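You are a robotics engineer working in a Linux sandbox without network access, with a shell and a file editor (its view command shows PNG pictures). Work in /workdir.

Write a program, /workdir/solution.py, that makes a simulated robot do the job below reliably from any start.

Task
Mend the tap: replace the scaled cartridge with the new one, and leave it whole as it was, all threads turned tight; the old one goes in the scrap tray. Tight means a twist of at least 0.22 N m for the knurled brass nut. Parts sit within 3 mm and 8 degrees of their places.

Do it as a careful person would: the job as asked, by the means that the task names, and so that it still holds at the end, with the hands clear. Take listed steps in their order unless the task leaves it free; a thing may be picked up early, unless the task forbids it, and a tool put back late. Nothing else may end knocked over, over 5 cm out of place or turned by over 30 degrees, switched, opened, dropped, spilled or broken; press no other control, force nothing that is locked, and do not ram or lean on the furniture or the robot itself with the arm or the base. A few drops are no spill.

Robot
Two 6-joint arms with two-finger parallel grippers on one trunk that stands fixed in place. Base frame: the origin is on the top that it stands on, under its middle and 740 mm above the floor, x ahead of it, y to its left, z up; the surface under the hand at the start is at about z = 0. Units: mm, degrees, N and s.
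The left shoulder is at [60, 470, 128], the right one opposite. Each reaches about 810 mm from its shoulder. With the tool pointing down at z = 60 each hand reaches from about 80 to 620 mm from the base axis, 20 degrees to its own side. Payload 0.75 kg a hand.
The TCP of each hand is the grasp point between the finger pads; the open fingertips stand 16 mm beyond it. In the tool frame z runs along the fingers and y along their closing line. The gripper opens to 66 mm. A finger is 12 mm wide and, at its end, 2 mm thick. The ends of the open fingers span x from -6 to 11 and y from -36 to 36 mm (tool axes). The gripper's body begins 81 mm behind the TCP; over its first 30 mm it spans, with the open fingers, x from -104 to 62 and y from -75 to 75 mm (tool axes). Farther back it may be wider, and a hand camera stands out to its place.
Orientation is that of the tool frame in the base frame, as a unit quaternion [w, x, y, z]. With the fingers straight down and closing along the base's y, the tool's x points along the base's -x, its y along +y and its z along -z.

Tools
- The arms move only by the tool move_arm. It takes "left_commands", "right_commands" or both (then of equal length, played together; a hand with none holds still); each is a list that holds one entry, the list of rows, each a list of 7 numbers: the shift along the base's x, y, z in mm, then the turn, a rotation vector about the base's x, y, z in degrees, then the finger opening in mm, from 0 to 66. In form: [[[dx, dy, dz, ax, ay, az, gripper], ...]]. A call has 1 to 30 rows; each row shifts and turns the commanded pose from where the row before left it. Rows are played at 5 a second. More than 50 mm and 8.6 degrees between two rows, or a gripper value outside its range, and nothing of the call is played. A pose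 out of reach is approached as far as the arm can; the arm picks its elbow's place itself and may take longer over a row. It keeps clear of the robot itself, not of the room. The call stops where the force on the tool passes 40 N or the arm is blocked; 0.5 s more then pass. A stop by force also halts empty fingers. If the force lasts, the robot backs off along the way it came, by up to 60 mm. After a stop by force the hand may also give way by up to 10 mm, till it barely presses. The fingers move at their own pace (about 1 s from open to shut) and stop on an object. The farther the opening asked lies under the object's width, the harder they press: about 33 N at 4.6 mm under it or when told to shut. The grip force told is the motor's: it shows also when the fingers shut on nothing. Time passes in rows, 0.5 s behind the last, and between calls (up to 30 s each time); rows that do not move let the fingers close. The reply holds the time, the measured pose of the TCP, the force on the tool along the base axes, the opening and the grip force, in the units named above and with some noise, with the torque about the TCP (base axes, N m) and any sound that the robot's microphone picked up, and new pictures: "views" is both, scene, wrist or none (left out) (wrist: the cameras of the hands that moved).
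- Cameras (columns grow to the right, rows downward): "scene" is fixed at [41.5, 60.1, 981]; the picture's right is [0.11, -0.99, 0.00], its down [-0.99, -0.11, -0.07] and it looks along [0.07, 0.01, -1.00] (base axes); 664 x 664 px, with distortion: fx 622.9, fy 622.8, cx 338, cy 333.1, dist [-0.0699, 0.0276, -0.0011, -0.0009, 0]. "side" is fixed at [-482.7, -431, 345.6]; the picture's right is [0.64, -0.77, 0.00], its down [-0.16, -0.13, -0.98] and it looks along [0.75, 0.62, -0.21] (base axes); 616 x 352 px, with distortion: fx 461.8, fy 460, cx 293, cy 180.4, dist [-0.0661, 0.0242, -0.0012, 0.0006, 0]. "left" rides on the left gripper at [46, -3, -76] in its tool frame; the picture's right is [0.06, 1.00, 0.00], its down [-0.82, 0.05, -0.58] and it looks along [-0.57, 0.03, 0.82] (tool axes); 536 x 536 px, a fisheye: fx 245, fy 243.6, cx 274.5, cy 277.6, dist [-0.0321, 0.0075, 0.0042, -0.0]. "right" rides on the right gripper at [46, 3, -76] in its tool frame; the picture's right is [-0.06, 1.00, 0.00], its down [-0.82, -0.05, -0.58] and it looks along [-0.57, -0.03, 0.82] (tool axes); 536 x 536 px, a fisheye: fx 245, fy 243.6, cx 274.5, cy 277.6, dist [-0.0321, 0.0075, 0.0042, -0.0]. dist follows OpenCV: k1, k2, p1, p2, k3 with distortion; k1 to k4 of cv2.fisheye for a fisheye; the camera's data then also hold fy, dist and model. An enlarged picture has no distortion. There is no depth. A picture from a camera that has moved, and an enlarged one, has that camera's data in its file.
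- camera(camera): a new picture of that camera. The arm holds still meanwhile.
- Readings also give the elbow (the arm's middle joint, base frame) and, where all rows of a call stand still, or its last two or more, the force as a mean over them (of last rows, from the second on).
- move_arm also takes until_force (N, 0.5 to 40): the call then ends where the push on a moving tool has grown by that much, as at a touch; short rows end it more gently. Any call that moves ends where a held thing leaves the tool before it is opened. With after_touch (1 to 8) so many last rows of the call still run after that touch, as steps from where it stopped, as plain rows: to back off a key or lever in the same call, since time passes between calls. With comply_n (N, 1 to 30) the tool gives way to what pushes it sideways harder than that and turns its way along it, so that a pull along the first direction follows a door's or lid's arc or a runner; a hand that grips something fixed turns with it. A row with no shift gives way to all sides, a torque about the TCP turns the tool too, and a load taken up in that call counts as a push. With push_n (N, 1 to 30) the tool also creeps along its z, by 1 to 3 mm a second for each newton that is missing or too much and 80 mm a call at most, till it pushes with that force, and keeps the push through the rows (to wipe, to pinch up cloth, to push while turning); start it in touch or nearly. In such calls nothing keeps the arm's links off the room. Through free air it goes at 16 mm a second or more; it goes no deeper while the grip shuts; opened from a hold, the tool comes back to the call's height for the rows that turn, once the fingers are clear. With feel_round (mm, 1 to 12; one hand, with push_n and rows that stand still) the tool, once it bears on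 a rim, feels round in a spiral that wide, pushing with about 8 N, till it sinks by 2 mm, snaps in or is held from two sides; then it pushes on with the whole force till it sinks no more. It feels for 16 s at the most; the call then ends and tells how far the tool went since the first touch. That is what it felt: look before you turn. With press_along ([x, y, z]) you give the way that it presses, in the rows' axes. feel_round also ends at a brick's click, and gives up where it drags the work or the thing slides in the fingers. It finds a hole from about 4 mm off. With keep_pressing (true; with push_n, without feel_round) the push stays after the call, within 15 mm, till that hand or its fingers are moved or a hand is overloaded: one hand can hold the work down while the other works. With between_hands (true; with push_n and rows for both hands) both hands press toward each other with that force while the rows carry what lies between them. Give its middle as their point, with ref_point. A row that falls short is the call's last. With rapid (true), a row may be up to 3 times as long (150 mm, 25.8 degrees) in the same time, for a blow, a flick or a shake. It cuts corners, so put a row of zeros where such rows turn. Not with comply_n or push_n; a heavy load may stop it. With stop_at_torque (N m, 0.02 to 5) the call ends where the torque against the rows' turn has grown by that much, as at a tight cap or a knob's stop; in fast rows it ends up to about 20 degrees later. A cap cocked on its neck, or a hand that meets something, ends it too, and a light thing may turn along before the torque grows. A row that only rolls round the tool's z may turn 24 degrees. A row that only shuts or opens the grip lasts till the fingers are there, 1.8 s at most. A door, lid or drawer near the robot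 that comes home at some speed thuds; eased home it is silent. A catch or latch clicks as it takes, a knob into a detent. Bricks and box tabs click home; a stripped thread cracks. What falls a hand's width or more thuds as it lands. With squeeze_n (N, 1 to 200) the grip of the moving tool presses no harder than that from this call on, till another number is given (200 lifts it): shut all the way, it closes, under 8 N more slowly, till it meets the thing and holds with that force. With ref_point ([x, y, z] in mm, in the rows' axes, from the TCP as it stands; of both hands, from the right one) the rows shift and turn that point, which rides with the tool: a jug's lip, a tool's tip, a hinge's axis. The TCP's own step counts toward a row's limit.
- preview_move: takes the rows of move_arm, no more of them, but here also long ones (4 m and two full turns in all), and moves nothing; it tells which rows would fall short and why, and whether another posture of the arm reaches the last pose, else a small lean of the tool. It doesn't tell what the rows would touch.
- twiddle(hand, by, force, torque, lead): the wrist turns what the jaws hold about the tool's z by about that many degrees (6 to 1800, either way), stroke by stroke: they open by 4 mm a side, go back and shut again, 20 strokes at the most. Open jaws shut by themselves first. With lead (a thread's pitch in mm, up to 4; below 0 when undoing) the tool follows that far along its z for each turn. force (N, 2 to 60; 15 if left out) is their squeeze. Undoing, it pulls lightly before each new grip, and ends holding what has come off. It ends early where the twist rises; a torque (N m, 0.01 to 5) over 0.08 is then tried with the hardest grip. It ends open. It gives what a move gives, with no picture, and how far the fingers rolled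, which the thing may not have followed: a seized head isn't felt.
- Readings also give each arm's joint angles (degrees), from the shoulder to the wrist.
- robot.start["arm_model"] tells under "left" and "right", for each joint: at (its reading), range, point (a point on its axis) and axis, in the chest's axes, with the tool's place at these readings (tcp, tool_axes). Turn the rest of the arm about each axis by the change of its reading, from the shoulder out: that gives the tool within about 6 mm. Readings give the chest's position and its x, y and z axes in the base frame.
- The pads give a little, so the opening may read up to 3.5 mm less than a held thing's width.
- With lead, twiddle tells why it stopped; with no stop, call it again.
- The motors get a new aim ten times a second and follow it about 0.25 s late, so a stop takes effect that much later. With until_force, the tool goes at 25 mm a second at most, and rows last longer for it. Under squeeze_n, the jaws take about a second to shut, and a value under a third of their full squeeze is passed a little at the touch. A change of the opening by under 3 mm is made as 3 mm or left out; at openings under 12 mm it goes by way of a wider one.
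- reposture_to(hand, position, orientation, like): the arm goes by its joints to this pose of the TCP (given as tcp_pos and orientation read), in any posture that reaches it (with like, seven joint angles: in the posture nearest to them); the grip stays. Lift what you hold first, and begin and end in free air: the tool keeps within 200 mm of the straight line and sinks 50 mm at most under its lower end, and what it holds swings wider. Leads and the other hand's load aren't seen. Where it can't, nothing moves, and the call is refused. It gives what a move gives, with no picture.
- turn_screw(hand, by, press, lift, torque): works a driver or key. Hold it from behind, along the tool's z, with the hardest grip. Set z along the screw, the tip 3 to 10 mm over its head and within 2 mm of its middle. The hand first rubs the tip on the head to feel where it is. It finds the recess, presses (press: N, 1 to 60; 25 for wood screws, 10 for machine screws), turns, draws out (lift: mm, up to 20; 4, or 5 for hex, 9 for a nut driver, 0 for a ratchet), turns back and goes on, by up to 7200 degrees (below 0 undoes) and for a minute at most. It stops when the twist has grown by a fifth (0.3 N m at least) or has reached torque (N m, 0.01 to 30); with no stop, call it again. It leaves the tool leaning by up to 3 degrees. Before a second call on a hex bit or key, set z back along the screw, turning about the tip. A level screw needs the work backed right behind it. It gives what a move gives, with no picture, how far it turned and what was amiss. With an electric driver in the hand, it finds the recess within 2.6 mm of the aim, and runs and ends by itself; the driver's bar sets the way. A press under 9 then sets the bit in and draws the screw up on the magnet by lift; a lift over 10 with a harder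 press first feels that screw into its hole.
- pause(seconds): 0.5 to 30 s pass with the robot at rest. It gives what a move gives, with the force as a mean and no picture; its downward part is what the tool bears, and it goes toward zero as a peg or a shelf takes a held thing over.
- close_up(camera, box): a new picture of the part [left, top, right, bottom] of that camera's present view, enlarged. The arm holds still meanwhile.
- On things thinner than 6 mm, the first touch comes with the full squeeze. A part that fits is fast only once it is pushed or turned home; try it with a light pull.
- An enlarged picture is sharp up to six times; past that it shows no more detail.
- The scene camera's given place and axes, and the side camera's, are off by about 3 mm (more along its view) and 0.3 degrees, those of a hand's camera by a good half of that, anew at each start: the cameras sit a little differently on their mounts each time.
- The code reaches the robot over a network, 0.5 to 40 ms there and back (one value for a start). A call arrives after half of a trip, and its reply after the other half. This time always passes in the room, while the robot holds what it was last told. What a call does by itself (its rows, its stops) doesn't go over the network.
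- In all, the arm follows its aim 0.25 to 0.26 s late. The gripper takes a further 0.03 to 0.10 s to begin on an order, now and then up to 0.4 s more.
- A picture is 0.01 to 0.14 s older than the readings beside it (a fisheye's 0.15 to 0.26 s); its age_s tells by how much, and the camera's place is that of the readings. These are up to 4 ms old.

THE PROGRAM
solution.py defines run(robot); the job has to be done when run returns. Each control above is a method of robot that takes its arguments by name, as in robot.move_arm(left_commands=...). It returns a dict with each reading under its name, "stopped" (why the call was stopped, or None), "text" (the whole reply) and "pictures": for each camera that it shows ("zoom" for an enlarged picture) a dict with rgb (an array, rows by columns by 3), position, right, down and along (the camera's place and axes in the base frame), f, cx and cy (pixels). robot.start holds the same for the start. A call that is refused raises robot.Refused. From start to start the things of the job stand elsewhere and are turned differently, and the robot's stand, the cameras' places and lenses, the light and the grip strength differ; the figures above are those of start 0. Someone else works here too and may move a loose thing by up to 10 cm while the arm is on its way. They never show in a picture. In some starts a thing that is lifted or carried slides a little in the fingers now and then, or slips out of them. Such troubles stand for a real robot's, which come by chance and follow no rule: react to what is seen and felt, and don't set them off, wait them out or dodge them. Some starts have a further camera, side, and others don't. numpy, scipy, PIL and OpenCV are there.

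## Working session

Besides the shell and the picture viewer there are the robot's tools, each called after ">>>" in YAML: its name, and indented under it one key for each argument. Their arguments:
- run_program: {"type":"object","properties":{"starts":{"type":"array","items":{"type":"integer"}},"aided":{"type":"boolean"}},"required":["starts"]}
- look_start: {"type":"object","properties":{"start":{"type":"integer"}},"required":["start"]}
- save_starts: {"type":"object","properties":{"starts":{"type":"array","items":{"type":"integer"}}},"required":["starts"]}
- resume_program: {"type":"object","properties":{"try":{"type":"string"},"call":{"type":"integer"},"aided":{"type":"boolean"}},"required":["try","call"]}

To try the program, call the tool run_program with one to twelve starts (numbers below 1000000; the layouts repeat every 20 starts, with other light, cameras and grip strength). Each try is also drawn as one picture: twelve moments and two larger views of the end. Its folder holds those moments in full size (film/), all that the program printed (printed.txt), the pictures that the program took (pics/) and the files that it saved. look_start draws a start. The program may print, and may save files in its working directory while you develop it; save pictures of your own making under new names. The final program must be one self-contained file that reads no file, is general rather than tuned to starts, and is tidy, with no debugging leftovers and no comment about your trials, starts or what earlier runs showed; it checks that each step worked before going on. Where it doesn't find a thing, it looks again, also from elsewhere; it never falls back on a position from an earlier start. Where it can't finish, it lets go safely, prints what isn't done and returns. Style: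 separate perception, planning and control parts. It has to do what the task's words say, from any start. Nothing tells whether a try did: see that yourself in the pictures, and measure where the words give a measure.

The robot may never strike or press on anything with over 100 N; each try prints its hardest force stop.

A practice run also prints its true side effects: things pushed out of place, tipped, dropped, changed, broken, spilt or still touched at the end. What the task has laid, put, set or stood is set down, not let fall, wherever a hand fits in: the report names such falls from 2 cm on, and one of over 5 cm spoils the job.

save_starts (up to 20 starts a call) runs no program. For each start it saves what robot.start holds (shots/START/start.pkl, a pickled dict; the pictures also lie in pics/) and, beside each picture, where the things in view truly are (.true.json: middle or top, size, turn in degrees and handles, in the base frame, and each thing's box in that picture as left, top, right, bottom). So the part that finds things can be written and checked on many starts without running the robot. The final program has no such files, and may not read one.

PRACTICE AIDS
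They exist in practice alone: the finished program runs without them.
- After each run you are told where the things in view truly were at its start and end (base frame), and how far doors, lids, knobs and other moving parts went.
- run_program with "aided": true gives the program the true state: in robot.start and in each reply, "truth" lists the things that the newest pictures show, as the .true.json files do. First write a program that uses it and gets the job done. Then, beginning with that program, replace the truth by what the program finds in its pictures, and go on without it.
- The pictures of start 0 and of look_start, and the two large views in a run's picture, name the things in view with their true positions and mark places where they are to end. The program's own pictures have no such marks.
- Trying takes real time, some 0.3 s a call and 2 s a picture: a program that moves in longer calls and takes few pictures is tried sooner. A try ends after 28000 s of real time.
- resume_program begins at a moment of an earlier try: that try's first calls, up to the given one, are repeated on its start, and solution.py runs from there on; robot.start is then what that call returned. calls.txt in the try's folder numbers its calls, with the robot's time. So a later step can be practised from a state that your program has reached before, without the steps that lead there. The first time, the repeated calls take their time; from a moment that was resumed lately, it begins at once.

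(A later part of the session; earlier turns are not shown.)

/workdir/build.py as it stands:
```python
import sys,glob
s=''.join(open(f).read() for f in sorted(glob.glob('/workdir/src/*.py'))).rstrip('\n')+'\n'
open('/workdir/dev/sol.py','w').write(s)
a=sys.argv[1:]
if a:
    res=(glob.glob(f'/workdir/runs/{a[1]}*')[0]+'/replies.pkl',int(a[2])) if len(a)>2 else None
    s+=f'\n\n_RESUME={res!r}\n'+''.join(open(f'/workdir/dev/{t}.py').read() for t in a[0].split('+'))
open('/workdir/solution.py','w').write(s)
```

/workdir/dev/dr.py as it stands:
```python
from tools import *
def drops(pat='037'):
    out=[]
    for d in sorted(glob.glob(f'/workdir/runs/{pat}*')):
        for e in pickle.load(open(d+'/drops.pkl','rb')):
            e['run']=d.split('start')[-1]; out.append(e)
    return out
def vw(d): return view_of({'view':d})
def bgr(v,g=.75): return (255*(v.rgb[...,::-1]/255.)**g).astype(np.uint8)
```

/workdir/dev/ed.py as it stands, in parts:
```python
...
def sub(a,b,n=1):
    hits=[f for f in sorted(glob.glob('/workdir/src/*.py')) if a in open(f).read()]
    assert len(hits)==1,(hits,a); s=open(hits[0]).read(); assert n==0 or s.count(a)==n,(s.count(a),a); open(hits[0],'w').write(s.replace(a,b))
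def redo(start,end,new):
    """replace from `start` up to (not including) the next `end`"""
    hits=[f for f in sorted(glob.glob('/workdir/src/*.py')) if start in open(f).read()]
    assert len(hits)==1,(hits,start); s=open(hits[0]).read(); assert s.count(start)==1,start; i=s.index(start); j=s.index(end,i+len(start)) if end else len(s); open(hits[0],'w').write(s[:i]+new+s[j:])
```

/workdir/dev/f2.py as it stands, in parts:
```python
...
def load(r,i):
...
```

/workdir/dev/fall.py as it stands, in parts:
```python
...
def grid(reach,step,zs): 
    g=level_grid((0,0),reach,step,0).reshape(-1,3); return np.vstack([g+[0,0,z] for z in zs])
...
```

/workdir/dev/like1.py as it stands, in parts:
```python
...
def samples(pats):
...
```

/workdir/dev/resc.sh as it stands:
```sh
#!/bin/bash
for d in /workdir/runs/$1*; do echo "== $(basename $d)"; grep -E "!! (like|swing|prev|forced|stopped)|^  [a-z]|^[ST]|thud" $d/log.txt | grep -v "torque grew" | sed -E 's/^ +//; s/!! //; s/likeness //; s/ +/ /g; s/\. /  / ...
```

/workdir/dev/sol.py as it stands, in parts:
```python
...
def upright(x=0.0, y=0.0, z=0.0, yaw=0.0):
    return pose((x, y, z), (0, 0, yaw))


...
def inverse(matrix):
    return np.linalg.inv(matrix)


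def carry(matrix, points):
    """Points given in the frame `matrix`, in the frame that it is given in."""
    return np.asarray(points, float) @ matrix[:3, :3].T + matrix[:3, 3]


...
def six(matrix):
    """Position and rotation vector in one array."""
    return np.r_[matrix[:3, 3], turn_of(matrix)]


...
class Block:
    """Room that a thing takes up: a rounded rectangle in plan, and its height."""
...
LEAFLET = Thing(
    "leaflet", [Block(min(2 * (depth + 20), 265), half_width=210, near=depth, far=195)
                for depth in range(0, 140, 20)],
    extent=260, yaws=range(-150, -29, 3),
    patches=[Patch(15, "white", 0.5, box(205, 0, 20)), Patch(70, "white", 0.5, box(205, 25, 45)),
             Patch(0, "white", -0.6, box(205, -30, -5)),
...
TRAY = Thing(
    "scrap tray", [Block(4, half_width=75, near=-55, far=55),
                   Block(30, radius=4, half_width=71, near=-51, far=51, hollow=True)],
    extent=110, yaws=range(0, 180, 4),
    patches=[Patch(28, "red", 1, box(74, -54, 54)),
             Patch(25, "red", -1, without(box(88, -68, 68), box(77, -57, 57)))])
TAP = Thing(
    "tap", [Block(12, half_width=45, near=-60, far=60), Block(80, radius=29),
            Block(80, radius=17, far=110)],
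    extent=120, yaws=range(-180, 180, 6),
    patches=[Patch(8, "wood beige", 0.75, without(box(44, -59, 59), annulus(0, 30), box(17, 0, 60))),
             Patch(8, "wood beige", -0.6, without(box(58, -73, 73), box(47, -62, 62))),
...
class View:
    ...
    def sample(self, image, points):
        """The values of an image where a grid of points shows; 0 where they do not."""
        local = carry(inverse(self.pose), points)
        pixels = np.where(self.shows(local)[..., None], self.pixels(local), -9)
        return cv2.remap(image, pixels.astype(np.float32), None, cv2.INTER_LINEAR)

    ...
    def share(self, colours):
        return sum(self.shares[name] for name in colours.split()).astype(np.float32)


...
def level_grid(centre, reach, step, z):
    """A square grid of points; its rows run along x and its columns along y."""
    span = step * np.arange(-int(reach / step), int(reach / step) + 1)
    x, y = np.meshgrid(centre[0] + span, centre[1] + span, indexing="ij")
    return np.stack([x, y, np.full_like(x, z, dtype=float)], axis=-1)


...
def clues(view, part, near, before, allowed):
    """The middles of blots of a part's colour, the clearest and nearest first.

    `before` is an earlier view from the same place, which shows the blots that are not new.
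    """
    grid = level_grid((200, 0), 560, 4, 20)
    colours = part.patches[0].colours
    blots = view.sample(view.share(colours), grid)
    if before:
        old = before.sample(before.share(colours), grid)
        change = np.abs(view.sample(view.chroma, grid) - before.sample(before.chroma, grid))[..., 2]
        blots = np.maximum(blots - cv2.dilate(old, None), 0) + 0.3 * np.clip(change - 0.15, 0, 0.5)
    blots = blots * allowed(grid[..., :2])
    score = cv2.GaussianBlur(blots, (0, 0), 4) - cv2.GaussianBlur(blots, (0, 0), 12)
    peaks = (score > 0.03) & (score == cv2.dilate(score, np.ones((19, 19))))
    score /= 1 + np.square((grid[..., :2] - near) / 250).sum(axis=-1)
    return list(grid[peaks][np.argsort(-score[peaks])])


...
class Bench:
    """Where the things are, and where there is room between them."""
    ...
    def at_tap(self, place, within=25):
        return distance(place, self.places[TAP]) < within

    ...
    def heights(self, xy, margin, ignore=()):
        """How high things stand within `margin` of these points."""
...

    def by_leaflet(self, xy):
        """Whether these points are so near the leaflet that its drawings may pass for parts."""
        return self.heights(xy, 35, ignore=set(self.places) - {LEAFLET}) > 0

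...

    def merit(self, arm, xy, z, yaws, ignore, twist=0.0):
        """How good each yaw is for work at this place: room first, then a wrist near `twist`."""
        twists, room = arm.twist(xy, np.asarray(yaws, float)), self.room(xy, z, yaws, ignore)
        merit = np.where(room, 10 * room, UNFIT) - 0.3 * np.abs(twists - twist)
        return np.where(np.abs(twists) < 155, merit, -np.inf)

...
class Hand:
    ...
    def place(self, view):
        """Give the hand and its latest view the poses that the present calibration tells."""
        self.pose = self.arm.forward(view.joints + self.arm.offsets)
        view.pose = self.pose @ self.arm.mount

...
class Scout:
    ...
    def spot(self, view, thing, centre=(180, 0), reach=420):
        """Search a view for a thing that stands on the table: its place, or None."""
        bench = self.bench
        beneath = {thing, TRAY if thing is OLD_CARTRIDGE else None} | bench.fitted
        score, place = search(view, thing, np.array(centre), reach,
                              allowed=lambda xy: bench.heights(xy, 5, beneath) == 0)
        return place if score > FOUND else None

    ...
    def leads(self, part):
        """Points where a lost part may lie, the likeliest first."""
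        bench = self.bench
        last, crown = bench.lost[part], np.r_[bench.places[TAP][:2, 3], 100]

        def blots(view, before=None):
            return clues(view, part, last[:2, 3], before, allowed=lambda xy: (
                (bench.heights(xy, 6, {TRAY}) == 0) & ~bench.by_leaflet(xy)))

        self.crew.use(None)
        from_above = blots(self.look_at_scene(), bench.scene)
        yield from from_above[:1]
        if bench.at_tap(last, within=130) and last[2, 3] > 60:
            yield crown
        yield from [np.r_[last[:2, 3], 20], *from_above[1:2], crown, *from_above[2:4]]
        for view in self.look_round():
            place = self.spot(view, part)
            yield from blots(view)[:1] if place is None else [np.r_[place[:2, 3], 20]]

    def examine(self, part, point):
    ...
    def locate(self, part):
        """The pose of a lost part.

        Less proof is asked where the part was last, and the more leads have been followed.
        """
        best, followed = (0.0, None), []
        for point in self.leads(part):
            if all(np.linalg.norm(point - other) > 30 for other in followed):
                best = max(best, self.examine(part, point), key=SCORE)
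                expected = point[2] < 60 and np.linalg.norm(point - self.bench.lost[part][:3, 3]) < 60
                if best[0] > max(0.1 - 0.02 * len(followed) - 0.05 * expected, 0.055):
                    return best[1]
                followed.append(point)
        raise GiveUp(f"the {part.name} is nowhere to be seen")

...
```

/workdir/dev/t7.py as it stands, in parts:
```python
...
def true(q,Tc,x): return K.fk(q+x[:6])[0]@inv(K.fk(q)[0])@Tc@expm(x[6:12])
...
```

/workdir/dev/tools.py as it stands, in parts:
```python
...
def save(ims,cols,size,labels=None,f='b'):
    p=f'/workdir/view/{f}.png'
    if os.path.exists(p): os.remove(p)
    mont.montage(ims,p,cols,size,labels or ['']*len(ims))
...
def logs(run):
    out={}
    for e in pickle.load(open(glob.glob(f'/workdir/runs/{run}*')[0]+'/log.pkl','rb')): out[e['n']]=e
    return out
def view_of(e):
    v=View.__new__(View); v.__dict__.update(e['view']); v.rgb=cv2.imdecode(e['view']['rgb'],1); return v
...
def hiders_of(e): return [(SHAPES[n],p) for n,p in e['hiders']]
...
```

View /workdir/view/b.png

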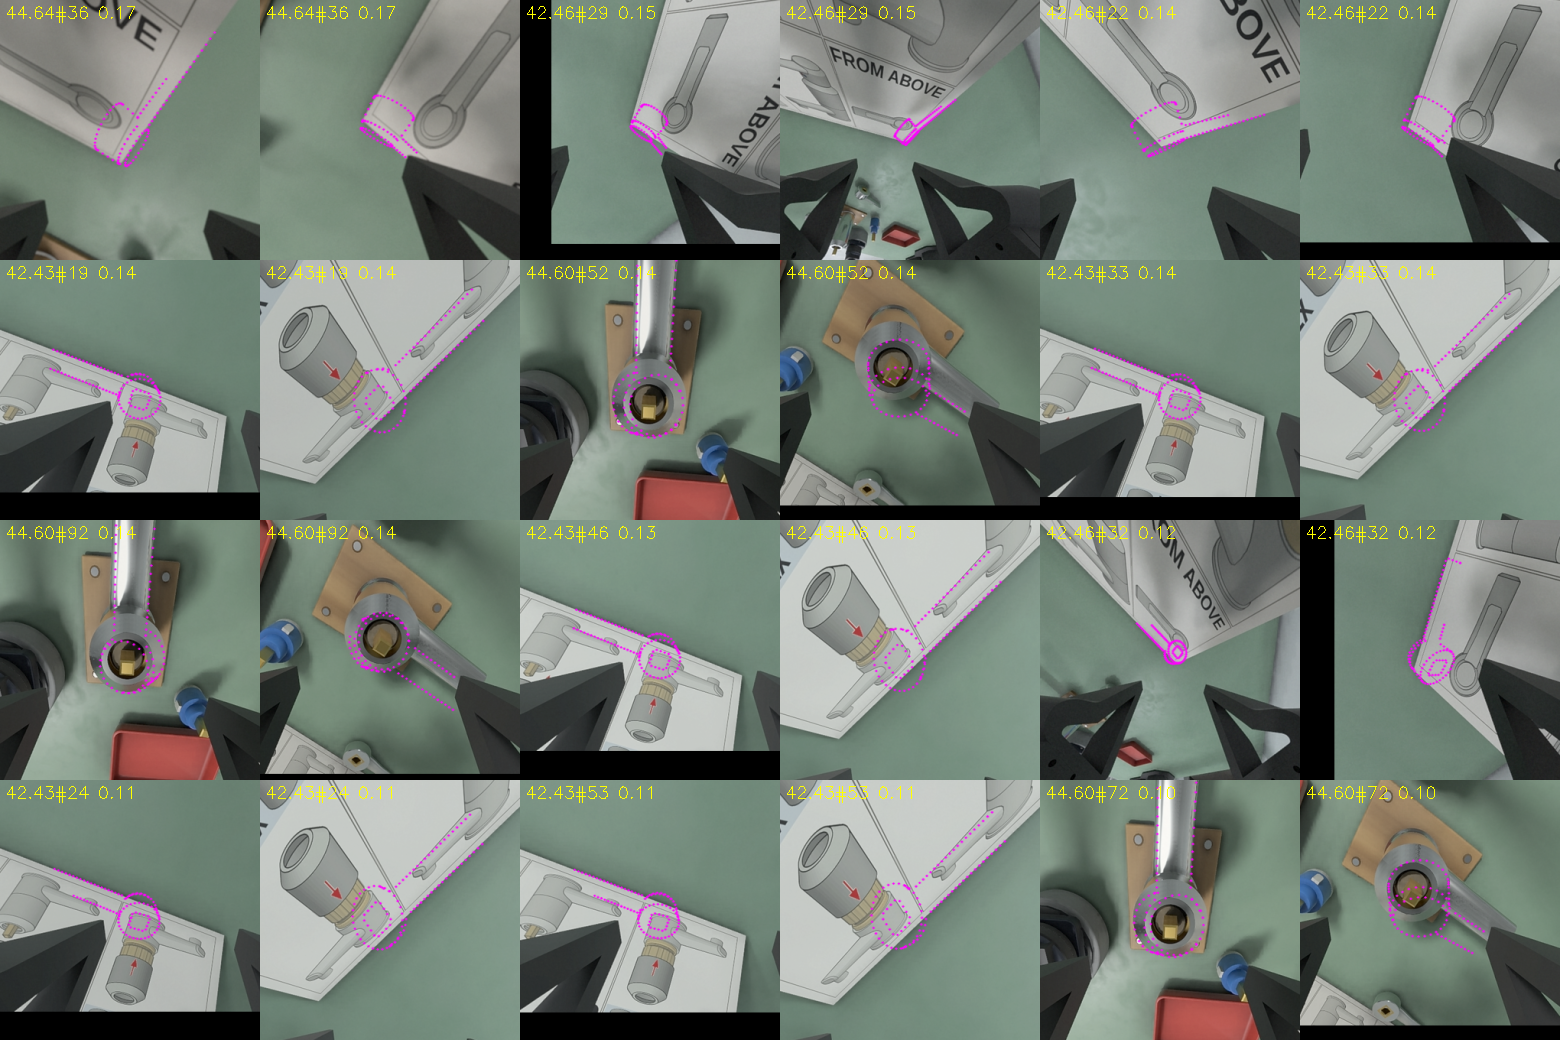

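```bash
cd /workdir/dev; cat tools.py | head -60; ls -la ../view; ./resc.sh 044_start6[03]
```

```text
import sys,os,pickle,glob,json; sys.path.insert(0,'/workdir'); sys.path.insert(0,'/workdir/dev')
from sol import *
import sol,mont
np.set_printoptions(precision=2,suppress=True,linewidth=190)
def overlay(view,items,S=1,gamma=.75):
    im=(255*(view.rgb[...,::-1]/255.)**gamma).astype(np.uint8); im=cv2.resize(im,None,fx=S,fy=S,interpolation=cv2.INTER_CUBIC)
    for k,it in enumerate(items):
        shape,placed=it[:2]; hid=it[2] if len(it)>2 else ()
        tc=inverse(view.pose)@placed; P=shape.outline(inverse(tc)[:3,3],[(o,inverse(w)@placed) for o,w in hid])[0]; L=carry(tc,P); L=L[view.shows(L)]
        for u in view.pixels(L): cv2.circle(im,tuple(np.round(((u+.5)*S-.5)*8).astype(int).tolist()),8,[(255,0,255),(0,255,255),(255,255,0)][k%3],-1,cv2.LINE_AA,3)
    return im
def save(ims,cols,size,labels=None,f='b'):
    p=f'/workdir/view/{f}.png'
    if os.path.exists(p): os.remove(p)
    mont.montage(ims,p,cols,size,labels or ['']*len(ims))
def rtool(r,s):
    M=pose(r[s+'_tcp_pos']); M[:3,:3]=Rotation.from_quat(np.roll(r[s+'_orientation'],-1)).as_matrix(); return M
def gfit(build,p0,sig,rounds=((12,(6,4,3,2)),(6,(3,2,1.5)),(3,(1.5,1,1)),(3,(1,.7,.7))),init=None):
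    """build(p) -> [(view, shape, placed, hiders)]"""
    p0=np.array(p0,float); p=p0.copy() if init is None else init.copy(); info=np.diag(1/np.array(sig,float)**2)
    for reach,widths in rounds:
        items=build(p); var=[build(p+1e-3*e) for e in np.eye(len(p))]; rows=[]; own=[]
        for i,(v,sh,pl,hid) in enumerate(items):
            tc=inverse(v.pose)@pl; eye=inverse(tc)[:3,3]
            P,Tn,O,cue=Shape(sh.edges).outline(eye); V=sh.outline(eye,[(o,inverse(w)@pl) for o,w in hid])[0]
            g=np.repeat(np.arange(len(sh.edges)),[len(e.trace(eye)[0]) for e in sh.edges])
            vis=set(map(tuple,V)); ok=np.array([tuple(x) in vis for x in P])&v.shows(carry(tc,P))
            if ok.sum()<3: continue
            f=lambda X:v.pixels(carry(tc,X[ok])); uv=f(P); n=(f(P+.01*Tn)-uv)[:,::-1]*[-1,1]; n/=np.linalg.norm(n,axis=1)[:,None]+1e-12
            n[((f(P+.01*O)-uv)*n).sum(1)<0]*=-1; A=np.zeros((len(uv),len(p)))
            for k,it in enumerate(var):
                v2,s2,p2,_=it[i]
                if np.array_equal(p2,pl) and s2.edges==sh.edges: continue
                t2=inverse(v.pose)@p2; P2=np.concatenate([e.trace(eye)[0] for e in s2.edges]); A[:,k]=((v.pixels(carry(t2,P2[ok]))-uv)*n).sum(1)/1e-3
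            rows.append((A,*edges_across(v,uv,n,cue[ok],np.full(len(uv),float(reach))),g[ok],np.full(len(uv),i)))
        A,pos,st,g,vi=[np.concatenate(x) for x in zip(*rows)]; x=np.zeros(len(p))
        for sg in np.repeat(widths,2):
            l=st*np.exp(-.5*((pos-(A@x)[:,None])/sg)**2); w=l/(l.sum(-1,keepdims=True)+.15)/max(sg,1)**2
            H=A.T@(A*w.sum(1)[:,None])+info; x=np.linalg.solve(H,A.T@(w*pos).sum(1)-info@(p-p0))
        p+=x
    s=l.max(1)
    print('edge support',np.array([s[g==k].mean() if (g==k).any() else -1 for k in range(g.max()+1)])); print('view support',np.array([s[vi==k].mean() for k in np.unique(vi)]))
    return p,np.sqrt(np.diag(np.linalg.inv(H)))
def logs(run):
    out={}
    for e in pickle.load(open(glob.glob(f'/workdir/runs/{run}*')[0]+'/log.pkl','rb')): out[e['n']]=e
    return out
def view_of(e):
    v=View.__new__(View); v.__dict__.update(e['view']); v.rgb=cv2.imdecode(e['view']['rgb'],1); return v
def crop(im,v,P,half,S=1):
    u=np.clip(v.pixels(carry(inverse(v.pose),P))*S,0,im.shape[0]).astype(int); h=int(half*S); im=cv2.copyMakeBorder(im,h,h,h,h,0); return im[u[1]:u[1]+2*h,u[0]:u[0]+2*h]
SHAPES={p.name:p.shape for p in vars(sol).values() if isinstance(p,Part)}; SHAPES['BOARD']=BOARD
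PARTS={p.name:p for p in vars(sol).values() if isinstance(p,Thing)}
def hiders_of(e): return [(SHAPES[n],p) for n,p in e['hiders']]
def truth_of(e,name=None):
    name=name or e['name']; key={'new cartridge':'cartridge','scaled cartridge':'scaled','dome cover':'dome'}.get(name,name)
    for t in e['truth'] or []:
        if 'centre' in t and (t['name']==key if key=='cartridge' else key in t['name']): return t
def refit(entries,shape,p0,sig,half=110,cols=4,zsig=.5,mid=15):
    V=[]
total 11932
drwxr-xr-x  2 agent agent    4096 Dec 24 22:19 .
drwxr-xr-x 11 agent agent    4096 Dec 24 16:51 ..
-rw-r--r--  1 agent agent  879631 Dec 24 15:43 a.png
-rw-r--r--  1 agent agent 2010660 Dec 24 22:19 b.png
-rw-r--r--  1 agent agent  393905 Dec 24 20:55 c.png
-rw-r--r--  1 agent agent 2656683 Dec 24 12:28 m0.png
-rw-r--r--  1 agent agent 2674507 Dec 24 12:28 m12.png
-rw-r--r--  1 agent agent  996120 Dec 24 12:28 m18.png
-rw-r--r--  1 agent agent 2585070 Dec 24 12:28 m6.png
== 044_start60
c27 forced drop of lever: the held thing left the tool
the left arm stopped: forced: the held thing left the tool
#14 t67 lever at [296  136  20.] s0.16 mid[311.8 137  13.1] t163 true [318.0, 159.0] z-10.0 y-19.0 t174
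#15 t107 lever at [119.6 50.3 100  ] s0.04 mid[116.8 60.3 114.5] t26 true [318.0, 159.0] z-10.0 y-19.0 t174
#16 t140 lever at [185.9 94.6 20  ] s-0.06 mid[131.4 71.9 17.4] t82 true [318.0, 159.0] z-10.0 y-19.0 t174
#18 t189 lever at [486.7 226.5 20  ] s0.01 mid[518.7 203.5 3.2] t101 true [318.0, 159.0] z-10.0 y-19.0 t174
#27 t266 lever at [-92.3 -34.4 20  ] s0.03 mid[-31.1 5.1 22.9] t95 true [318.0, 159.0] z-10.0 y-19.0 t174
#29 t320 lever at [ 25.2 366.9 20  ] s0.03 mid[ 3.7 399.7 24.2] t83 true [318.0, 159.0] z-10.0 y-19.0 t174
c81 t363.3 stopped in row 28 (left hand): the force on the tool passed its limit at 49 N (the readings are from after the stop); the commanded pose is
the left arm stopped: stopped in row 28 (left hand): the force on the tool passed its limit at 49 N (the readings are from after the stop); the comman
#31 t384 lever at [296  136  20.] s0.14 mid[312  138  16.7] t160 true [318.0, 159.0] z-10.0 y-19.0 t174
#32 t424 lever at [119.6 50.3 100  ] s0.00 mid[119.6 72.1 125.2] t9 true [318.0, 159.0] z-10.0 y-19.0 t174
#33 t459 lever at [185.9 94.6 20  ] s-0.09 mid[152.4 63.4 13.2] t82 true [318.0, 159.0] z-10.0 y-19.0 t174
#35 t506 lever at [469.5 223.6 20  ] s0.02 mid[515.8 203.6 4.2] t108 true [318.0, 159.0] z-10.0 y-19.0 t174
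#37 t569 lever at [-95.2 -34.4 20  ] s-0.01 mid[-39.2 3.8 35.9] t87 true [318.0, 159.0] z-10.0 y-19.0 t174
#39 t619 lever at [ 22.3 366.9 20  ] s0.02 mid[ 9.1 395.4 22.4] t82 true [318.0, 159.0] z-10.0 y-19.0 t174
c124 t659.1 stopped in row 30 (left hand): the force on the tool passed its limit at 48 N (the readings are from after the stop); the commanded pose i
the left arm stopped: stopped in row 30 (left hand): the force on the tool passed its limit at 48 N (the readings are from after the stop); the comman
#41 t680 lever at [296  136  20.] s0.15 mid[312.2 138  17.8] t159 true [318.0, 159.0] z-10.0 y-19.0 t174
#42 t718 lever at [119.6 50.3 100  ] s0.00 mid[117.8 61.1 115.5] t45 true [318.0, 159.0] z-10.0 y-19.0 t174
#43 t751 lever at [185.9 94.6 20  ] s-0.08 mid[148.7 64.9 14.2] t96 true [318.0, 159.0] z-10.0 y-19.0 t174
#45 t791 lever at [469.5 223.6 20  ] s0.01 mid[512.5 209.8 21  ] t162 true [318.0, 159.0] z-10.0 y-19.0 t174
#47 t849 lever at [-92.3 -34.4 20  ] s0.02 mid[-11.6 -35.1 22.9] t59 true [318.0, 159.0] z-10.0 y-19.0 t174
#49 t895 lever at [ 25.2 366.9 20  ] s0.02 mid[ 6.7 397.7 22.4] t83 true [318.0, 159.0] z-10.0 y-19.0 t174
c166 t928.2 stopped in row 29 (left hand): the force on the tool passed its limit at 40 N (the readings are from after the stop); the commanded pose i
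the left arm stopped: stopped in row 29 (left hand): the force on the tool passed its limit at 40 N (the readings are from after the stop); the comman
#51 t949 lever at [296  136  20.] s0.15 mid[312.2 137.8 14.1] t162 true [318.0, 159.0] z-10.0 y-19.0 t174
#52 t989 lever at [119.6 50.3 100  ] s0.06 mid[116.3 60.6 116.5] t29 true [318.0, 159.0] z-10.0 y-19.0 t174
#53 t1021 lever at [185.9 94.6 20  ] s-0.08 mid[149.2 69.6 11.6] t87 true [318.0, 159.0] z-10.0 y-19.0 t174
#55 t1068 lever at [463.8 226.5 20  ] s-0.00 mid[499.1 208.5 8.6] t107 true [318.0, 159.0] z-10.0 y-19.0 t174
#57 t1129 lever at [-92.3 -34.4 20  ] s0.01 mid[-31.6 7.4 34.6] t97 true [318.0, 159.0] z-10.0 y-19.0 t174
#59 t1172 lever at [ 22.3 369.8 20  ] s0.02 mid[ 7.8 396.6 22.7] t83 true [318.0, 159.0] z-10.0 y-19.0 t174
c210 t1200.2 stopped in row 29 (left hand): the force on the tool passed its limit at 40 N (the readings are from after the stop); the commanded pose 
the left arm stopped: stopped in row 29 (left hand): the force on the tool passed its limit at 40 N (the readings are from after the stop); the comman
#61 t1221 lever at [296  136  20.] s0.16 mid[310  136  11.7] t172 true [318.0, 159.0] z-10.0 y-19.0 t174
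#62 t1254 lever at [119.6 50.3 100  ] s0.07 mid[122.1 59.6 114.5] t30 true [318.0, 159.0] z-10.0 y-19.0 t174
#63 t1285 lever at [185.9 94.6 20  ] s-0.10 mid[154.9 107.6 15.9] t85 true [318.0, 159.0] z-10.0 y-19.0 t174
#65 t1329 lever at [466.7 226.5 20  ] s-0.01 mid[501.9 208.5 11.2] t105 true [318.0, 159.0] z-10.0 y-19.0 t174
#67 t1365 lever at [ 96.9 154.8 20  ] s0.02 mid[126.1 126  11.6] t104 true [318.0, 159.0] z-10.0 y-19.0 t174
#69 t1400 lever at [ 25.2 366.9 20  ] s0.03 mid[ 4.9 398.2 24.4] t83 true [318.0, 159.0] z-10.0 y-19.0 t174
c252 t1440.8 stopped in row 5 (left hand): the force on the tool passed its limit at 49 N (the readings are from after the stop); the commanded pose i
the left arm stopped: stopped in row 5 (left hand): the force on the tool passed its limit at 49 N (the readings are from after the stop); the command
#71 t1461 lever at [296  136  20.] s0.15 mid[312.2 137.5 15.8] t162 true [318.0, 159.0] z-10.0 y-19.0 t174
#72 t1492 lever at [119.6 50.3 100  ] s0.04 mid[116.6 60.1 114.5] t28 true [318.0, 159.0] z-10.0 y-19.0 t174
#73 t1526 lever at [185.9 94.6 20  ] s-0.09 mid[154.7 109.4 19  ] t85 true [318.0, 159.0] z-10.0 y-19.0 t174
#75 t1571 lever at [469.5 223.6 20  ] s0.01 mid[474.3 209.4 19.2] t99 true [318.0, 159.0] z-10.0 y-19.0 t174
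#77 t1625 lever at [-95.2 -34.4 20  ] s-0.02 mid[-21.4 -24.6 26.1] t90 true [318.0, 159.0] z-10.0 y-19.0 t174
#79 t1679 lever at [ 28.1 366.9 20  ] s0.02 mid[ 6.1 397.7 23.4] t83 true [318.0, 159.0] z-10.0 y-19.0 t174
c295 t1722.1 stopped in row 29 (left hand): the force on the tool passed its limit at 40 N (the readings are from after the stop); the commanded pose 
the left arm stopped: stopped in row 29 (left hand): the force on the tool passed its limit at 40 N (the readings are from after the stop); the comman
#81 t1743 lever at [296  136  20.] s0.14 mid[311.8 136.8 15.4] t163 true [318.0, 159.0] z-10.0 y-19.0 t174
#82 t1783 lever at [119.6 50.3 100  ] s0.04 mid[120.8 58.1 110.5] t27 true [318.0, 159.0] z-10.0 y-19.0 t174
#83 t1821 lever at [185.9 94.6 20  ] s-0.06 mid[143.9 57.4 14.9] t101 true [318.0, 159.0] z-10.0 y-19.0 t174
#85 t1868 lever at [452.3 226.5 20  ] s-0.01 mid[483.8 211.2 15.7] t96 true [318.0, 159.0] z-10.0 y-19.0 t174
#87 t1914 lever at [ 96.9 154.8 20  ] s0.03 mid[127.1 113.6 21.2] t111 true [318.0, 159.0] z-10.0 y-19.0 t174
#89 t1968 lever at [-201.3 -54.5 20  ] s-0.00 mid[-228.3 -93.2 35.7] t58 true [318.0, 159.0] z-10.0 y-19.0 t174
c339 t2022.8 stopped in row 30 (left hand): the force on the tool passed its limit at 40 N (the readings are from after the stop); the commanded pose 
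the left arm stopped: stopped in row 30 (left hand): the force on the tool passed its limit at 40 N (the readings are from after the stop); the comman
#91 t2044 lever at [296  136  20.] s0.14 mid[312  138  14.] t160 true [318.0, 159.0] z-10.0 y-19.0 t174
#92 t2084 lever at [119.6 50.3 100  ] s0.06 mid[119.6 58.1 109.2] t16 true [318.0, 159.0] z-10.0 y-19.0 t174
#93 t2122 lever at [185.9 94.6 20  ] s-0.05 mid[132.4 69.6 28.1] t78 true [318.0, 159.0] z-10.0 y-19.0 t174
#95 t2173 lever at [460.9 226.5 20  ] s-0.01 mid[465.4 213.5 7.4] t109 true [318.0, 159.0] z-10.0 y-19.0 t174
#97 t2233 lever at [-95.2 -34.4 20  ] s-0.01 mid[-33.7 2.6 40.7] t85 true [318.0, 159.0] z-10.0 y-19.0 t174
#99 t2287 lever at [ 25.2 366.9 20  ] s0.03 mid[ 4.4 399.2 23.4] t83 true [318.0, 159.0] z-10.0 y-19.0 t174
c383 t2325.7 stopped in row 29 (left hand): the force on the tool passed its limit at 40 N (the readings are from after the stop); the commanded pose 
the left arm stopped: stopped in row 29 (left hand): the force on the tool passed its limit at 40 N (the readings are from after the stop); the comman
#101 t2346 lever at [296  136  20.] s0.14 mid[308  139.2 14  ] t170 true [318.0, 159.0] z-10.0 y-19.0 t174
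#102 t2378 lever at [119.6 50.3 100  ] s0.01 mid[116.1 63.3 124.2] t20 true [318.0, 159.0] z-10.0 y-19.0 t174
#103 t2406 lever at [185.9 94.6 20  ] s-0.07 mid[148.7 69.6 13.2] t89 true [318.0, 159.0] z-10.0 y-19.0 t174
#105 t2452 lever at [469.5 223.6 20  ] s0.02 mid[512  207.3 9.9] t108 true [318.0, 159.0] z-10.0 y-19.0 t174
#107 t2512 lever at [-89.5 -31.5 20  ] s-0.02 mid[-38  -10  44.7] t59 true [318.0, 159.0] z-10.0 y-19.0 t174
#109 t2561 lever at [ 28.1 366.9 20  ] s0.03 mid[ 5.3 398.9 23.7] t83 true [318.0, 159.0] z-10.0 y-19.0 t174
c426 t2592.9 stopped in row 30 (left hand): the force on the tool passed its limit at 40 N (the readings are from after the stop); the commanded pose 
the left arm stopped: stopped in row 30 (left hand): the force on the tool passed its limit at 40 N (the readings are from after the stop); the comman
Stopped: it went wrong again and again  Not done: take off the lever; take off the dome cover; take off the nut; take off the ring; put the scaled car
== 044_start63
c27 forced drop of lever: the held thing left the tool
the left arm stopped: forced: the held thing left the tool
#14 t64 lever at [380  84  20.] s0.08 mid[351.2 124.5 21.2] t89 true [363.0, 104.0] z-11.0 y86.0 t88
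#15 t100 lever at [216  99.2 100  ] s0.03 mid[213.8 107.7 110.8] t17 true [363.0, 104.0] z-11.0 y86.0 t88
#16 t138 lever at [167.1 140.6 20  ] s0.01 mid[203.6 121.3 47.5] t62 true [363.0, 104.0] z-11.0 y86.0 t88
#17 t185 lever at [696  560  20.] s0.03 mid[730.8 575.8 25.2] t119 true [363.0, 104.0] z-11.0 y86.0 t88
#19 t234 lever at [-109.5 172  20  ] s0.03 mid[-129.5 142.8 15.4] t88 true [363.0, 104.0] z-11.0 y86.0 t88
#22 t286 lever at [366.3 172  20  ] s0.05 mid[397.8 169  28.1] t52 true [363.0, 104.0] z-11.0 y86.0 t88
#24 t333 lever at [352  140.5 20  ] s0.08 mid[350.8 129.7 19.6] t90 true [363.0, 104.0] z-11.0 y86.0 t88
#26 t391 lever at [208.7 275.2 20  ] s0.01 mid[223.4 199.9 35.9] t105 true [363.0, 104.0] z-11.0 y86.0 t88
#34 t454 lever at [ -95.2 -154.8 20  ] s0.03 mid[-127.2 -145.3 -1.7] t163 true [363.0, 104.0] z-11.0 y86.0 t88
#36 t506 lever at [483.9 74.5 20  ] s-0.01 mid[492.4 110  34.1] t78 true [363.0, 104.0] z-11.0 y86.0 t88
Stopped: the lever is nowhere to be seen  Not done: take off the lever; take off the dome cover; take off the nut; take off the ring; put the scaled c
```

```bash
cd /workdir/dev; ls ../shots | tr '\n' ' '; ls ../shots/0; python - <<'E'
from tools import *
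t=json.load(open(glob.glob('/workdir/shots/0/*scene*.true.json')[0]))
for x in (t if isinstance(t,list) else t['things']): print(x)
E
grep -E "search leaflet" ../runs/044_start60/log.txt; grep -E "^c(79|80|81|82) " ../runs/044_start60/trace.txt | cut -c1-330; sed -n '/#29 t320/,/c81/p' ../runs/044_start60/log.txt | cut -c1-200
```

```text
0 1 10 11 12 13 14 15 16 17 18 19 2 3 4 5 6 7 8 9 pics
start.pkl
   #0 t7 search leaflet (radial,330) s0.92 [324.   28.7   0. ] y-99.0 t0.0
c79 t354.4 l n17 [249.7 -26.8 113.9  -0.5  -1.1  20.4] w66  -> [231.8 260.2 268.7] F[-2.1  1.6 -3.1] Mz0.02 o65.9  
c81 t363.3 l n28 [ 350.9   29.  -134.3   -0.4    0.2   39.8] w66  -> [571.  298.5 133.8] F[0.6 0.4 4.7] Mz0.01 o65.9 stopped in row 28 (left hand): the force on the tool passed its limit at 49 N (the readings are from after the stop); the commanded pose is now the measured one 
c82 t364.2 l n2 [0. 0. 0. 0. 0. 0.] w66  -> [571.1 298.4 133.7] F[ 1.1 -1.   3.6] Mz0.04 o65.9  
   #29 t320 !! likeness lever at [ 25.2 366.9  20. ] s0.03 mid[  3.7 399.7  24.2] t83 true [318.0, 159.0] z-10.0 y-19.0 t174
   #30 t354 search lever (fisheye,420) s0.80 [541.2 212.1   0. ] y84.0 t0.0 true [318.0, 159.0] z-10.0 y-19.0 t174
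    c81 t363.3 !! stopped in row 28 (left hand): the force on the tool passed its limit at 49 N (the readings are from after the stop); the commanded pose is now the measured one / None {}Traceback (most recent call last):
  File "<stdin>", line 2, in <module>
IndexError: list index out of range
```

```bash
cd /workdir/dev; ls ../shots/pics | head -12; python - <<'E'
from tools import *
f=sorted(glob.glob('/workdir/shots/pics/*scene*.true.json'))
t=json.load(open(f[0])); print(f[0])
for x in (t if isinstance(t,list) else t['things']): print(x)
L=logs('044_start60')
ims=[bgr for bgr in [(255*(view_of(L[n]).rgb[...,::-1]/255.)**.75).astype(np.uint8) for n in (0,30)]]
ims.append(cv2.imread('/workdir/start0/pics/000_side.png'))
save(ims,3,620)
E
```

```text
ls: cannot access '../shots/pics': No such file or directory
Traceback (most recent call last):
  File "<stdin>", line 3, in <module>
IndexError: list index out of range
```

View /workdir/view/b.png

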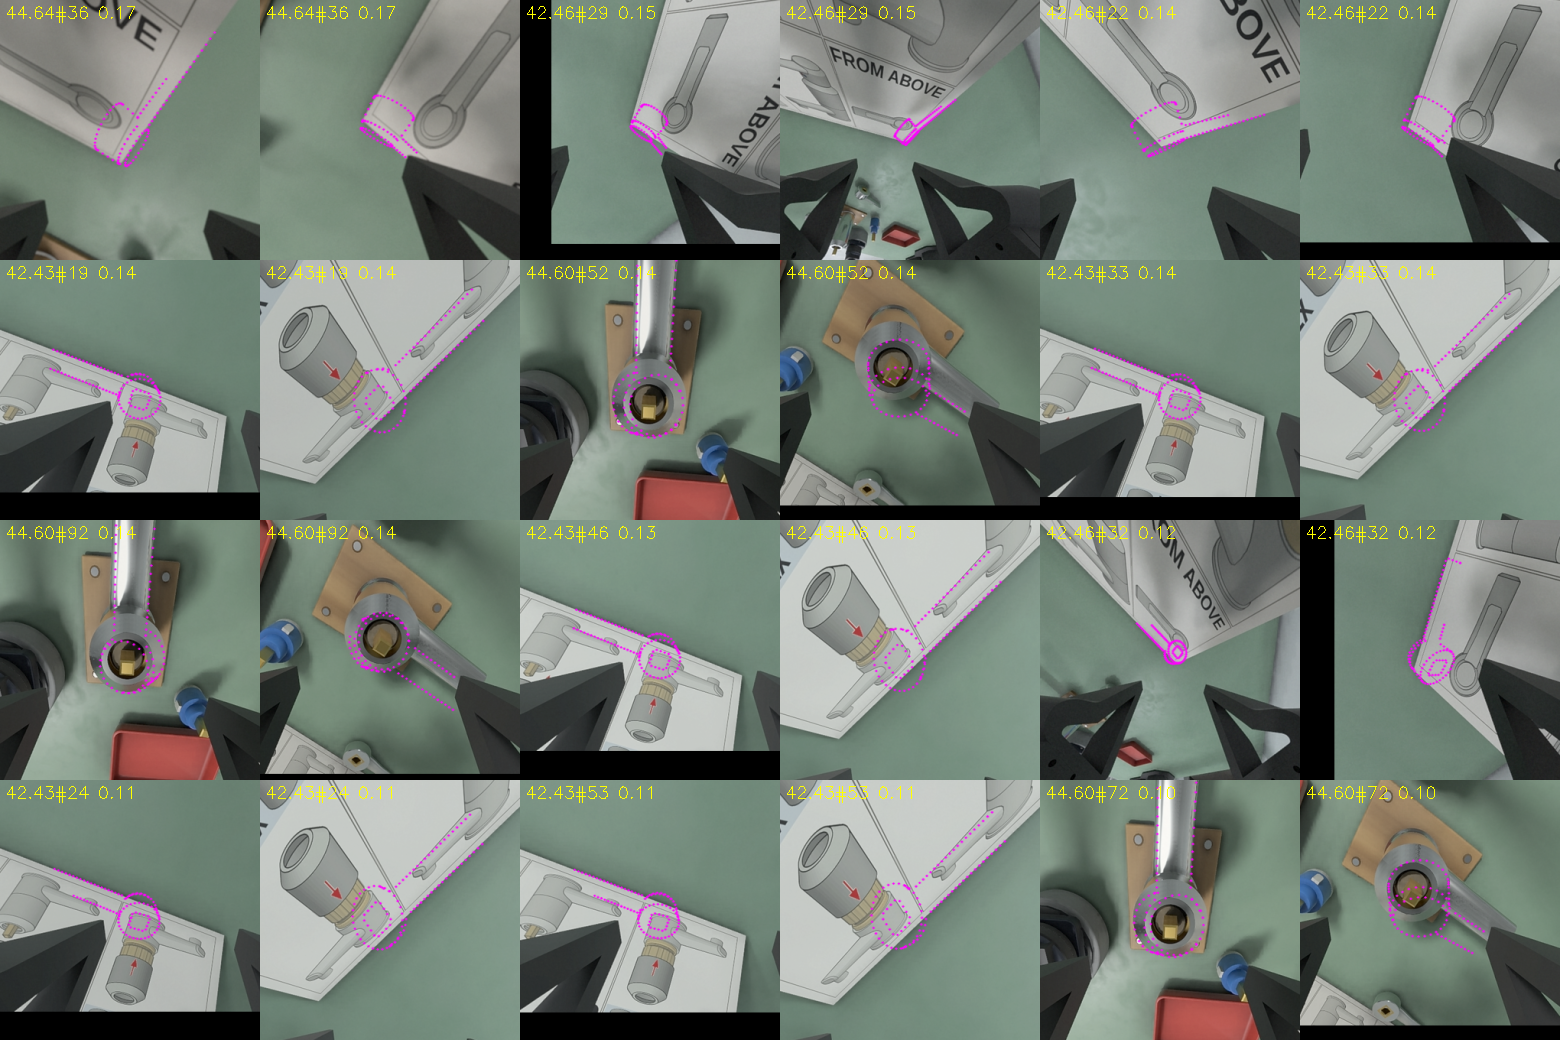

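```bash
cd /workdir/dev; find /workdir/pics /workdir/start0 -name '*true*' | head -5; python - <<'E'
from tools import *
f=sorted(glob.glob('/workdir/**/*scene*.true.json',recursive=True)); print(len(f),f[0])
t=json.load(open(f[0]))
for x in (t if isinstance(t,list) else t['things']): print(str(x)[:330])
L=logs('044_start60')
ims=[bgr for bgr in [(255*(view_of(L[n]).rgb[...,::-1]/255.)**.75).astype(np.uint8) for n in (0,30)]]
save(ims,2,620)
E
```

```text
20 /workdir/shots/0/pics/000_scene.true.json
{'name': 'cartridge', 'centre': [201.0, -24.0, 43.0], 'size': [35.0, 38.0, 86.0], 'yaw': 81.0, 'tilt': 0, 'foot_top_z': [0.0, 86.0], 'box': [388, 271, 413, 297]}
{'name': 'chrome dome cover', 'centre': [121.0, 50.0, 87.0], 'size': [52.0, 52.0, 58.0], 'yaw': -180.0, 'tilt': 0, 'foot_top_z': [58.0, 116.0], 'box': [330, 307, 368, 347]}
{'name': 'chrome tap lever', 'centre': [121.0, 82.0, 135.0], 'size': [40.0, 104.0, 37.0], 'yaw': -180.0, 'tilt': 0, 'foot_top_z': [117.0, 154.0], 'box': [284, 309, 364, 339]}
{'name': 'scrap tray', 'top': [183.0, -117.0, 4.0], 'size': [136.0, 96.0], 'yaw': -2.0}
{'name': 'tap leaflet', 'centre': [416.0, 16.0, 133.0], 'size': [420.0, 193.0, 265.0], 'yaw': -100.0, 'tilt': 0, 'foot_top_z': [0.0, 265.0], 'box': [246, -10, 548, 246]}
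{'name': 'scrap tray', 'centre': [183.0, -117.0, 15.0], 'size': [150.0, 110.0, 30.0], 'yaw': -2.0, 'tilt': 0, 'foot_top_z': [0.0, 30.0], 'box': [418, 251, 500, 355]}
```

View /workdir/view/b.png

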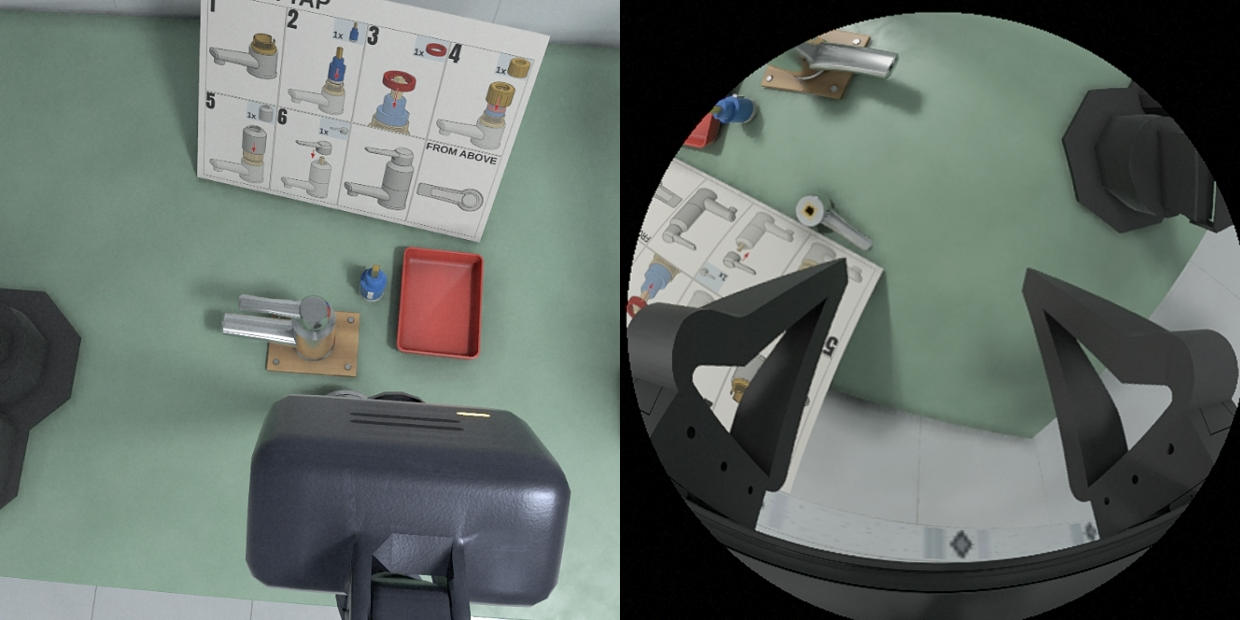

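```bash
cd /workdir/dev; cat ed.py; cat > e.py <<'E'
from ed import *
redo('''    def by_leaflet(self, xy):''','''    def merit(self, arm''','''    def on_paper(self, points):
        """How white these points were in the first view from above: drawings may pass for parts."""
        return self.scene.sample(self.scene.share("white"), points)

    def admits(self, part, placed):
        """Whether a part can lie so: on the tap over its seat, or else clear of other things."""
        middle, body = carry(placed, part.middle), carry(placed, part.body)
        if self.at_tap(placed, within=45) and middle[2] > 60:
            return middle[2] > part.seat + part.middle[2] - 3
        buried = np.mean(self.heights(body[:, :2], -8) > body[:, 2] + 4)
        return buried < 0.2 and self.on_paper(body[None]).mean() < 0.35

''')
sub('''    "leaflet", [Block(min(2 * (depth + 20), 265), half_width=210, near=depth, far=195)
                for depth in range(0, 140, 20)],''','''    "leaflet", [Block(min(2 * (depth + 20), 265), half_width=210 + depth / 4, near=depth, far=400)
                for depth in range(0, 140, 20)],''')
sub('''        def blots(view, before=None):
            return clues(view, part, last[:2, 3], before, allowed=lambda xy: (
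                (bench.heights(xy, 6, {TRAY}) == 0) & ~bench.by_leaflet(xy)))
''','''        def blots(view, before=None):
            return clues(view, part, last[:2, 3], before, allowed=lambda points: (
                (bench.heights(points[..., :2], 6, {TRAY}) == 0) * (1 - bench.on_paper(points))))
''')
sub('''    blots = blots * allowed(grid[..., :2])
''','''    blots = blots * allowed(grid)
''')
sub('''    grid = level_grid((200, 0), 560, 4, 20)
''','''    grid = level_grid(near, 380, 4, 20)
''')
sub('''            place = self.spot(view, part)
            yield from blots(view)[:1] if place is None else [np.r_[place[:2, 3], 20]]
''','''            yield from blots(view)[:2]
''')
sub('''max(0.1 - 0.02 * len(followed) - 0.05 * expected, 0.055)''','''max(0.2 - 0.02 * len(followed) - 0.05 * expected, 0.145)''')
E
python e.py; cd ..; python build.py dbg; cd dev; cat > like4.py <<'E'
from like1 import *
R=pickle.load(open('/tmp/like2.pkl','rb')); S={e['id']:e for e in samples(["038","039","040","042","044"])}
for r in sorted(R,key=lambda r:(r[1],-r[4])):
    e=S[r[0]]; run,st=r[0].split('#')[0].split('.'); L=logs(f'0{run}_start{st}'); 
    d=f'/workdir/runs/0{run}_start{st}'; L={x['n']:x for x in pickle.load(open(d+'/log.pkl','rb'))}
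    if L[0]['name']!='leaflet': continue
    b=Bench(); b.scene=view_of(L[0]); b.places[LEAFLET]=L[0]['pose']; b.places[TAP]=hiders_of(e)[0][1]; part=PARTS[e['name']]
    body=carry(r[8],part.body)
    if r[4]>.08: print(r[0],r[1],'GOOD' if r[2] else '-',f"{r[4]:.2f} z{carry(r[8],part.middle)[2]:.0f} paper {b.on_paper(body[None]).mean():.2f} buried {np.mean(b.heights(body[:, :2], -8) > body[:, 2] + 4):.2f}",b.admits(part,r[8]))
E
python like4.py
```

```text
import glob
def sub(a,b,n=1):
    hits=[f for f in sorted(glob.glob('/workdir/src/*.py')) if a in open(f).read()]
    assert len(hits)==1,(hits,a); s=open(hits[0]).read(); assert n==0 or s.count(a)==n,(s.count(a),a); open(hits[0],'w').write(s.replace(a,b))
def redo(start,end,new):
    """replace from `start` up to (not including) the next `end`"""
    hits=[f for f in sorted(glob.glob('/workdir/src/*.py')) if start in open(f).read()]
    assert len(hits)==1,(hits,start); s=open(hits[0]).read(); assert s.count(start)==1,start; i=s.index(start); j=s.index(end,i+len(start)) if end else len(s); open(hits[0],'w').write(s[:i]+new+s[j:])
40.11#103 dome GOOD 0.40 z32 paper 0.01 buried 0.00 True
40.7#21 dome GOOD 0.39 z124 paper 0.64 buried 0.00 True
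38.7#23 dome GOOD 0.33 z120 paper 0.63 buried 0.00 True
42.55#146 dome GOOD 0.27 z27 paper 0.01 buried 0.00 True
40.11#117 leve GOOD 0.45 z12 paper 0.01 buried 0.00 True
40.11#124 leve GOOD 0.41 z12 paper 0.06 buried 0.00 True
40.11#130 leve GOOD 0.35 z15 paper 0.02 buried 0.00 True
40.5#14 leve GOOD 0.26 z20 paper 0.01 buried 0.04 True
42.43#75 leve GOOD 0.25 z19 paper 0.01 buried 0.00 True
44.64#14 leve GOOD 0.24 z16 paper 0.01 buried 0.00 True
44.67#23 leve GOOD 0.22 z16 paper 0.01 buried 0.00 True
42.43#67 leve GOOD 0.20 z24 paper 0.01 buried 0.00 True
44.62#22 leve GOOD 0.20 z19 paper 0.01 buried 0.00 True
42.55#25 leve GOOD 0.19 z14 paper 0.01 buried 0.01 True
44.66#14 leve GOOD 0.17 z27 paper 0.01 buried 0.00 True
44.64#36 leve - 0.17 z10 paper 0.54 buried 0.09 False
42.46#16 leve GOOD 0.17 z25 paper 0.01 buried 0.00 True
44.64#17 leve GOOD 0.16 z23 paper 0.01 buried 0.00 True
44.64#19 leve GOOD 0.16 z22 paper 0.01 buried 0.00 True
42.46#29 leve - 0.15 z24 paper 0.22 buried 0.00 True
42.46#22 leve - 0.14 z29 paper 0.44 buried 0.00 False
42.43#19 leve - 0.14 z7 paper 0.75 buried 0.03 False
44.60#52 leve - 0.14 z137 paper 0.87 buried 0.00 True
42.43#33 leve - 0.14 z7 paper 0.77 buried 0.03 False
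44.60#92 leve - 0.14 z124 paper 0.81 buried 0.00 False
42.43#46 leve - 0.13 z8 paper 0.77 buried 0.01 False
42.46#32 leve - 0.12 z13 paper 0.64 buried 0.00 False
42.43#24 leve - 0.11 z7 paper 0.81 buried 0.02 False
42.43#53 leve - 0.11 z4 paper 0.78 buried 0.10 False
44.60#72 leve - 0.10 z137 paper 0.86 buried 0.00 True
44.63#22 leve - 0.10 z11 paper 0.01 buried 0.00 True
44.64#20 leve - 0.09 z141 paper 0.71 buried 0.00 True
40.2#101 nut GOOD 0.47 z16 paper 0.01 buried 0.00 True
40.5#100 nut GOOD 0.45 z16 paper 0.01 buried 0.00 True
40.5#38 nut GOOD 0.38 z26 paper 0.01 buried 0.00 True
40.5#35 nut GOOD 0.27 z22 paper 0.01 buried 0.00 True
40.7#102 nut - 0.09 z22 paper 0.14 buried 0.23 False
38.2#33 ring GOOD 0.35 z6 paper 0.01 buried 0.00 True
42.46#69 scal - 0.11 z54 paper 0.01 buried 0.00 True
```

```bash
cd /workdir/dev; cat > e.py <<'E'
from ed import *
redo('''    def on_paper(self, points):''','''    def admits(''','''    def on_leaflet(self, points):
        """How much the leaflet, whose drawings may pass for parts, showed at these points."""
        near = self.heights(points[..., :2], 60, ignore=set(self.places) - {LEAFLET}) > 0
        return near * self.scene.sample(self.scene.share("white"), points)

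''')
sub("self.on_paper(body[None]).mean() < 0.35","self.on_leaflet(body[None]).mean() < 0.2")
sub("bench.on_paper(points)","bench.on_leaflet(points)")
E
python e.py; cd ..; python build.py dbg; cd dev; python - <<'E'
from tools import *
for d in sorted(glob.glob('/workdir/runs/04[124]*')):
    st=int(d.split('start')[-1]); e=pickle.load(open(d+'/log.pkl','rb'))[0]
    t=[x for x in json.load(open(f'/workdir/shots/{st%20}/pics/000_scene.true.json')) if 'leaf' in x['name']]
    if not t: print(st,'no truth',e['score']); continue
    t=t[0]; T=upright(*t['centre'][:2],0,t['yaw'])@upright(y=-t['size'][1]/2)
    print(st,st%20,T[:2,3].round(),t['yaw'],t['size'],f"{e['score']:.2f}",six(inverse(T)@e['pose'])[[0,1,5]].round())
E
```

```text
Traceback (most recent call last):
  File "<stdin>", line 4, in <module>
TypeError: string indices must be integers, not 'str'
```

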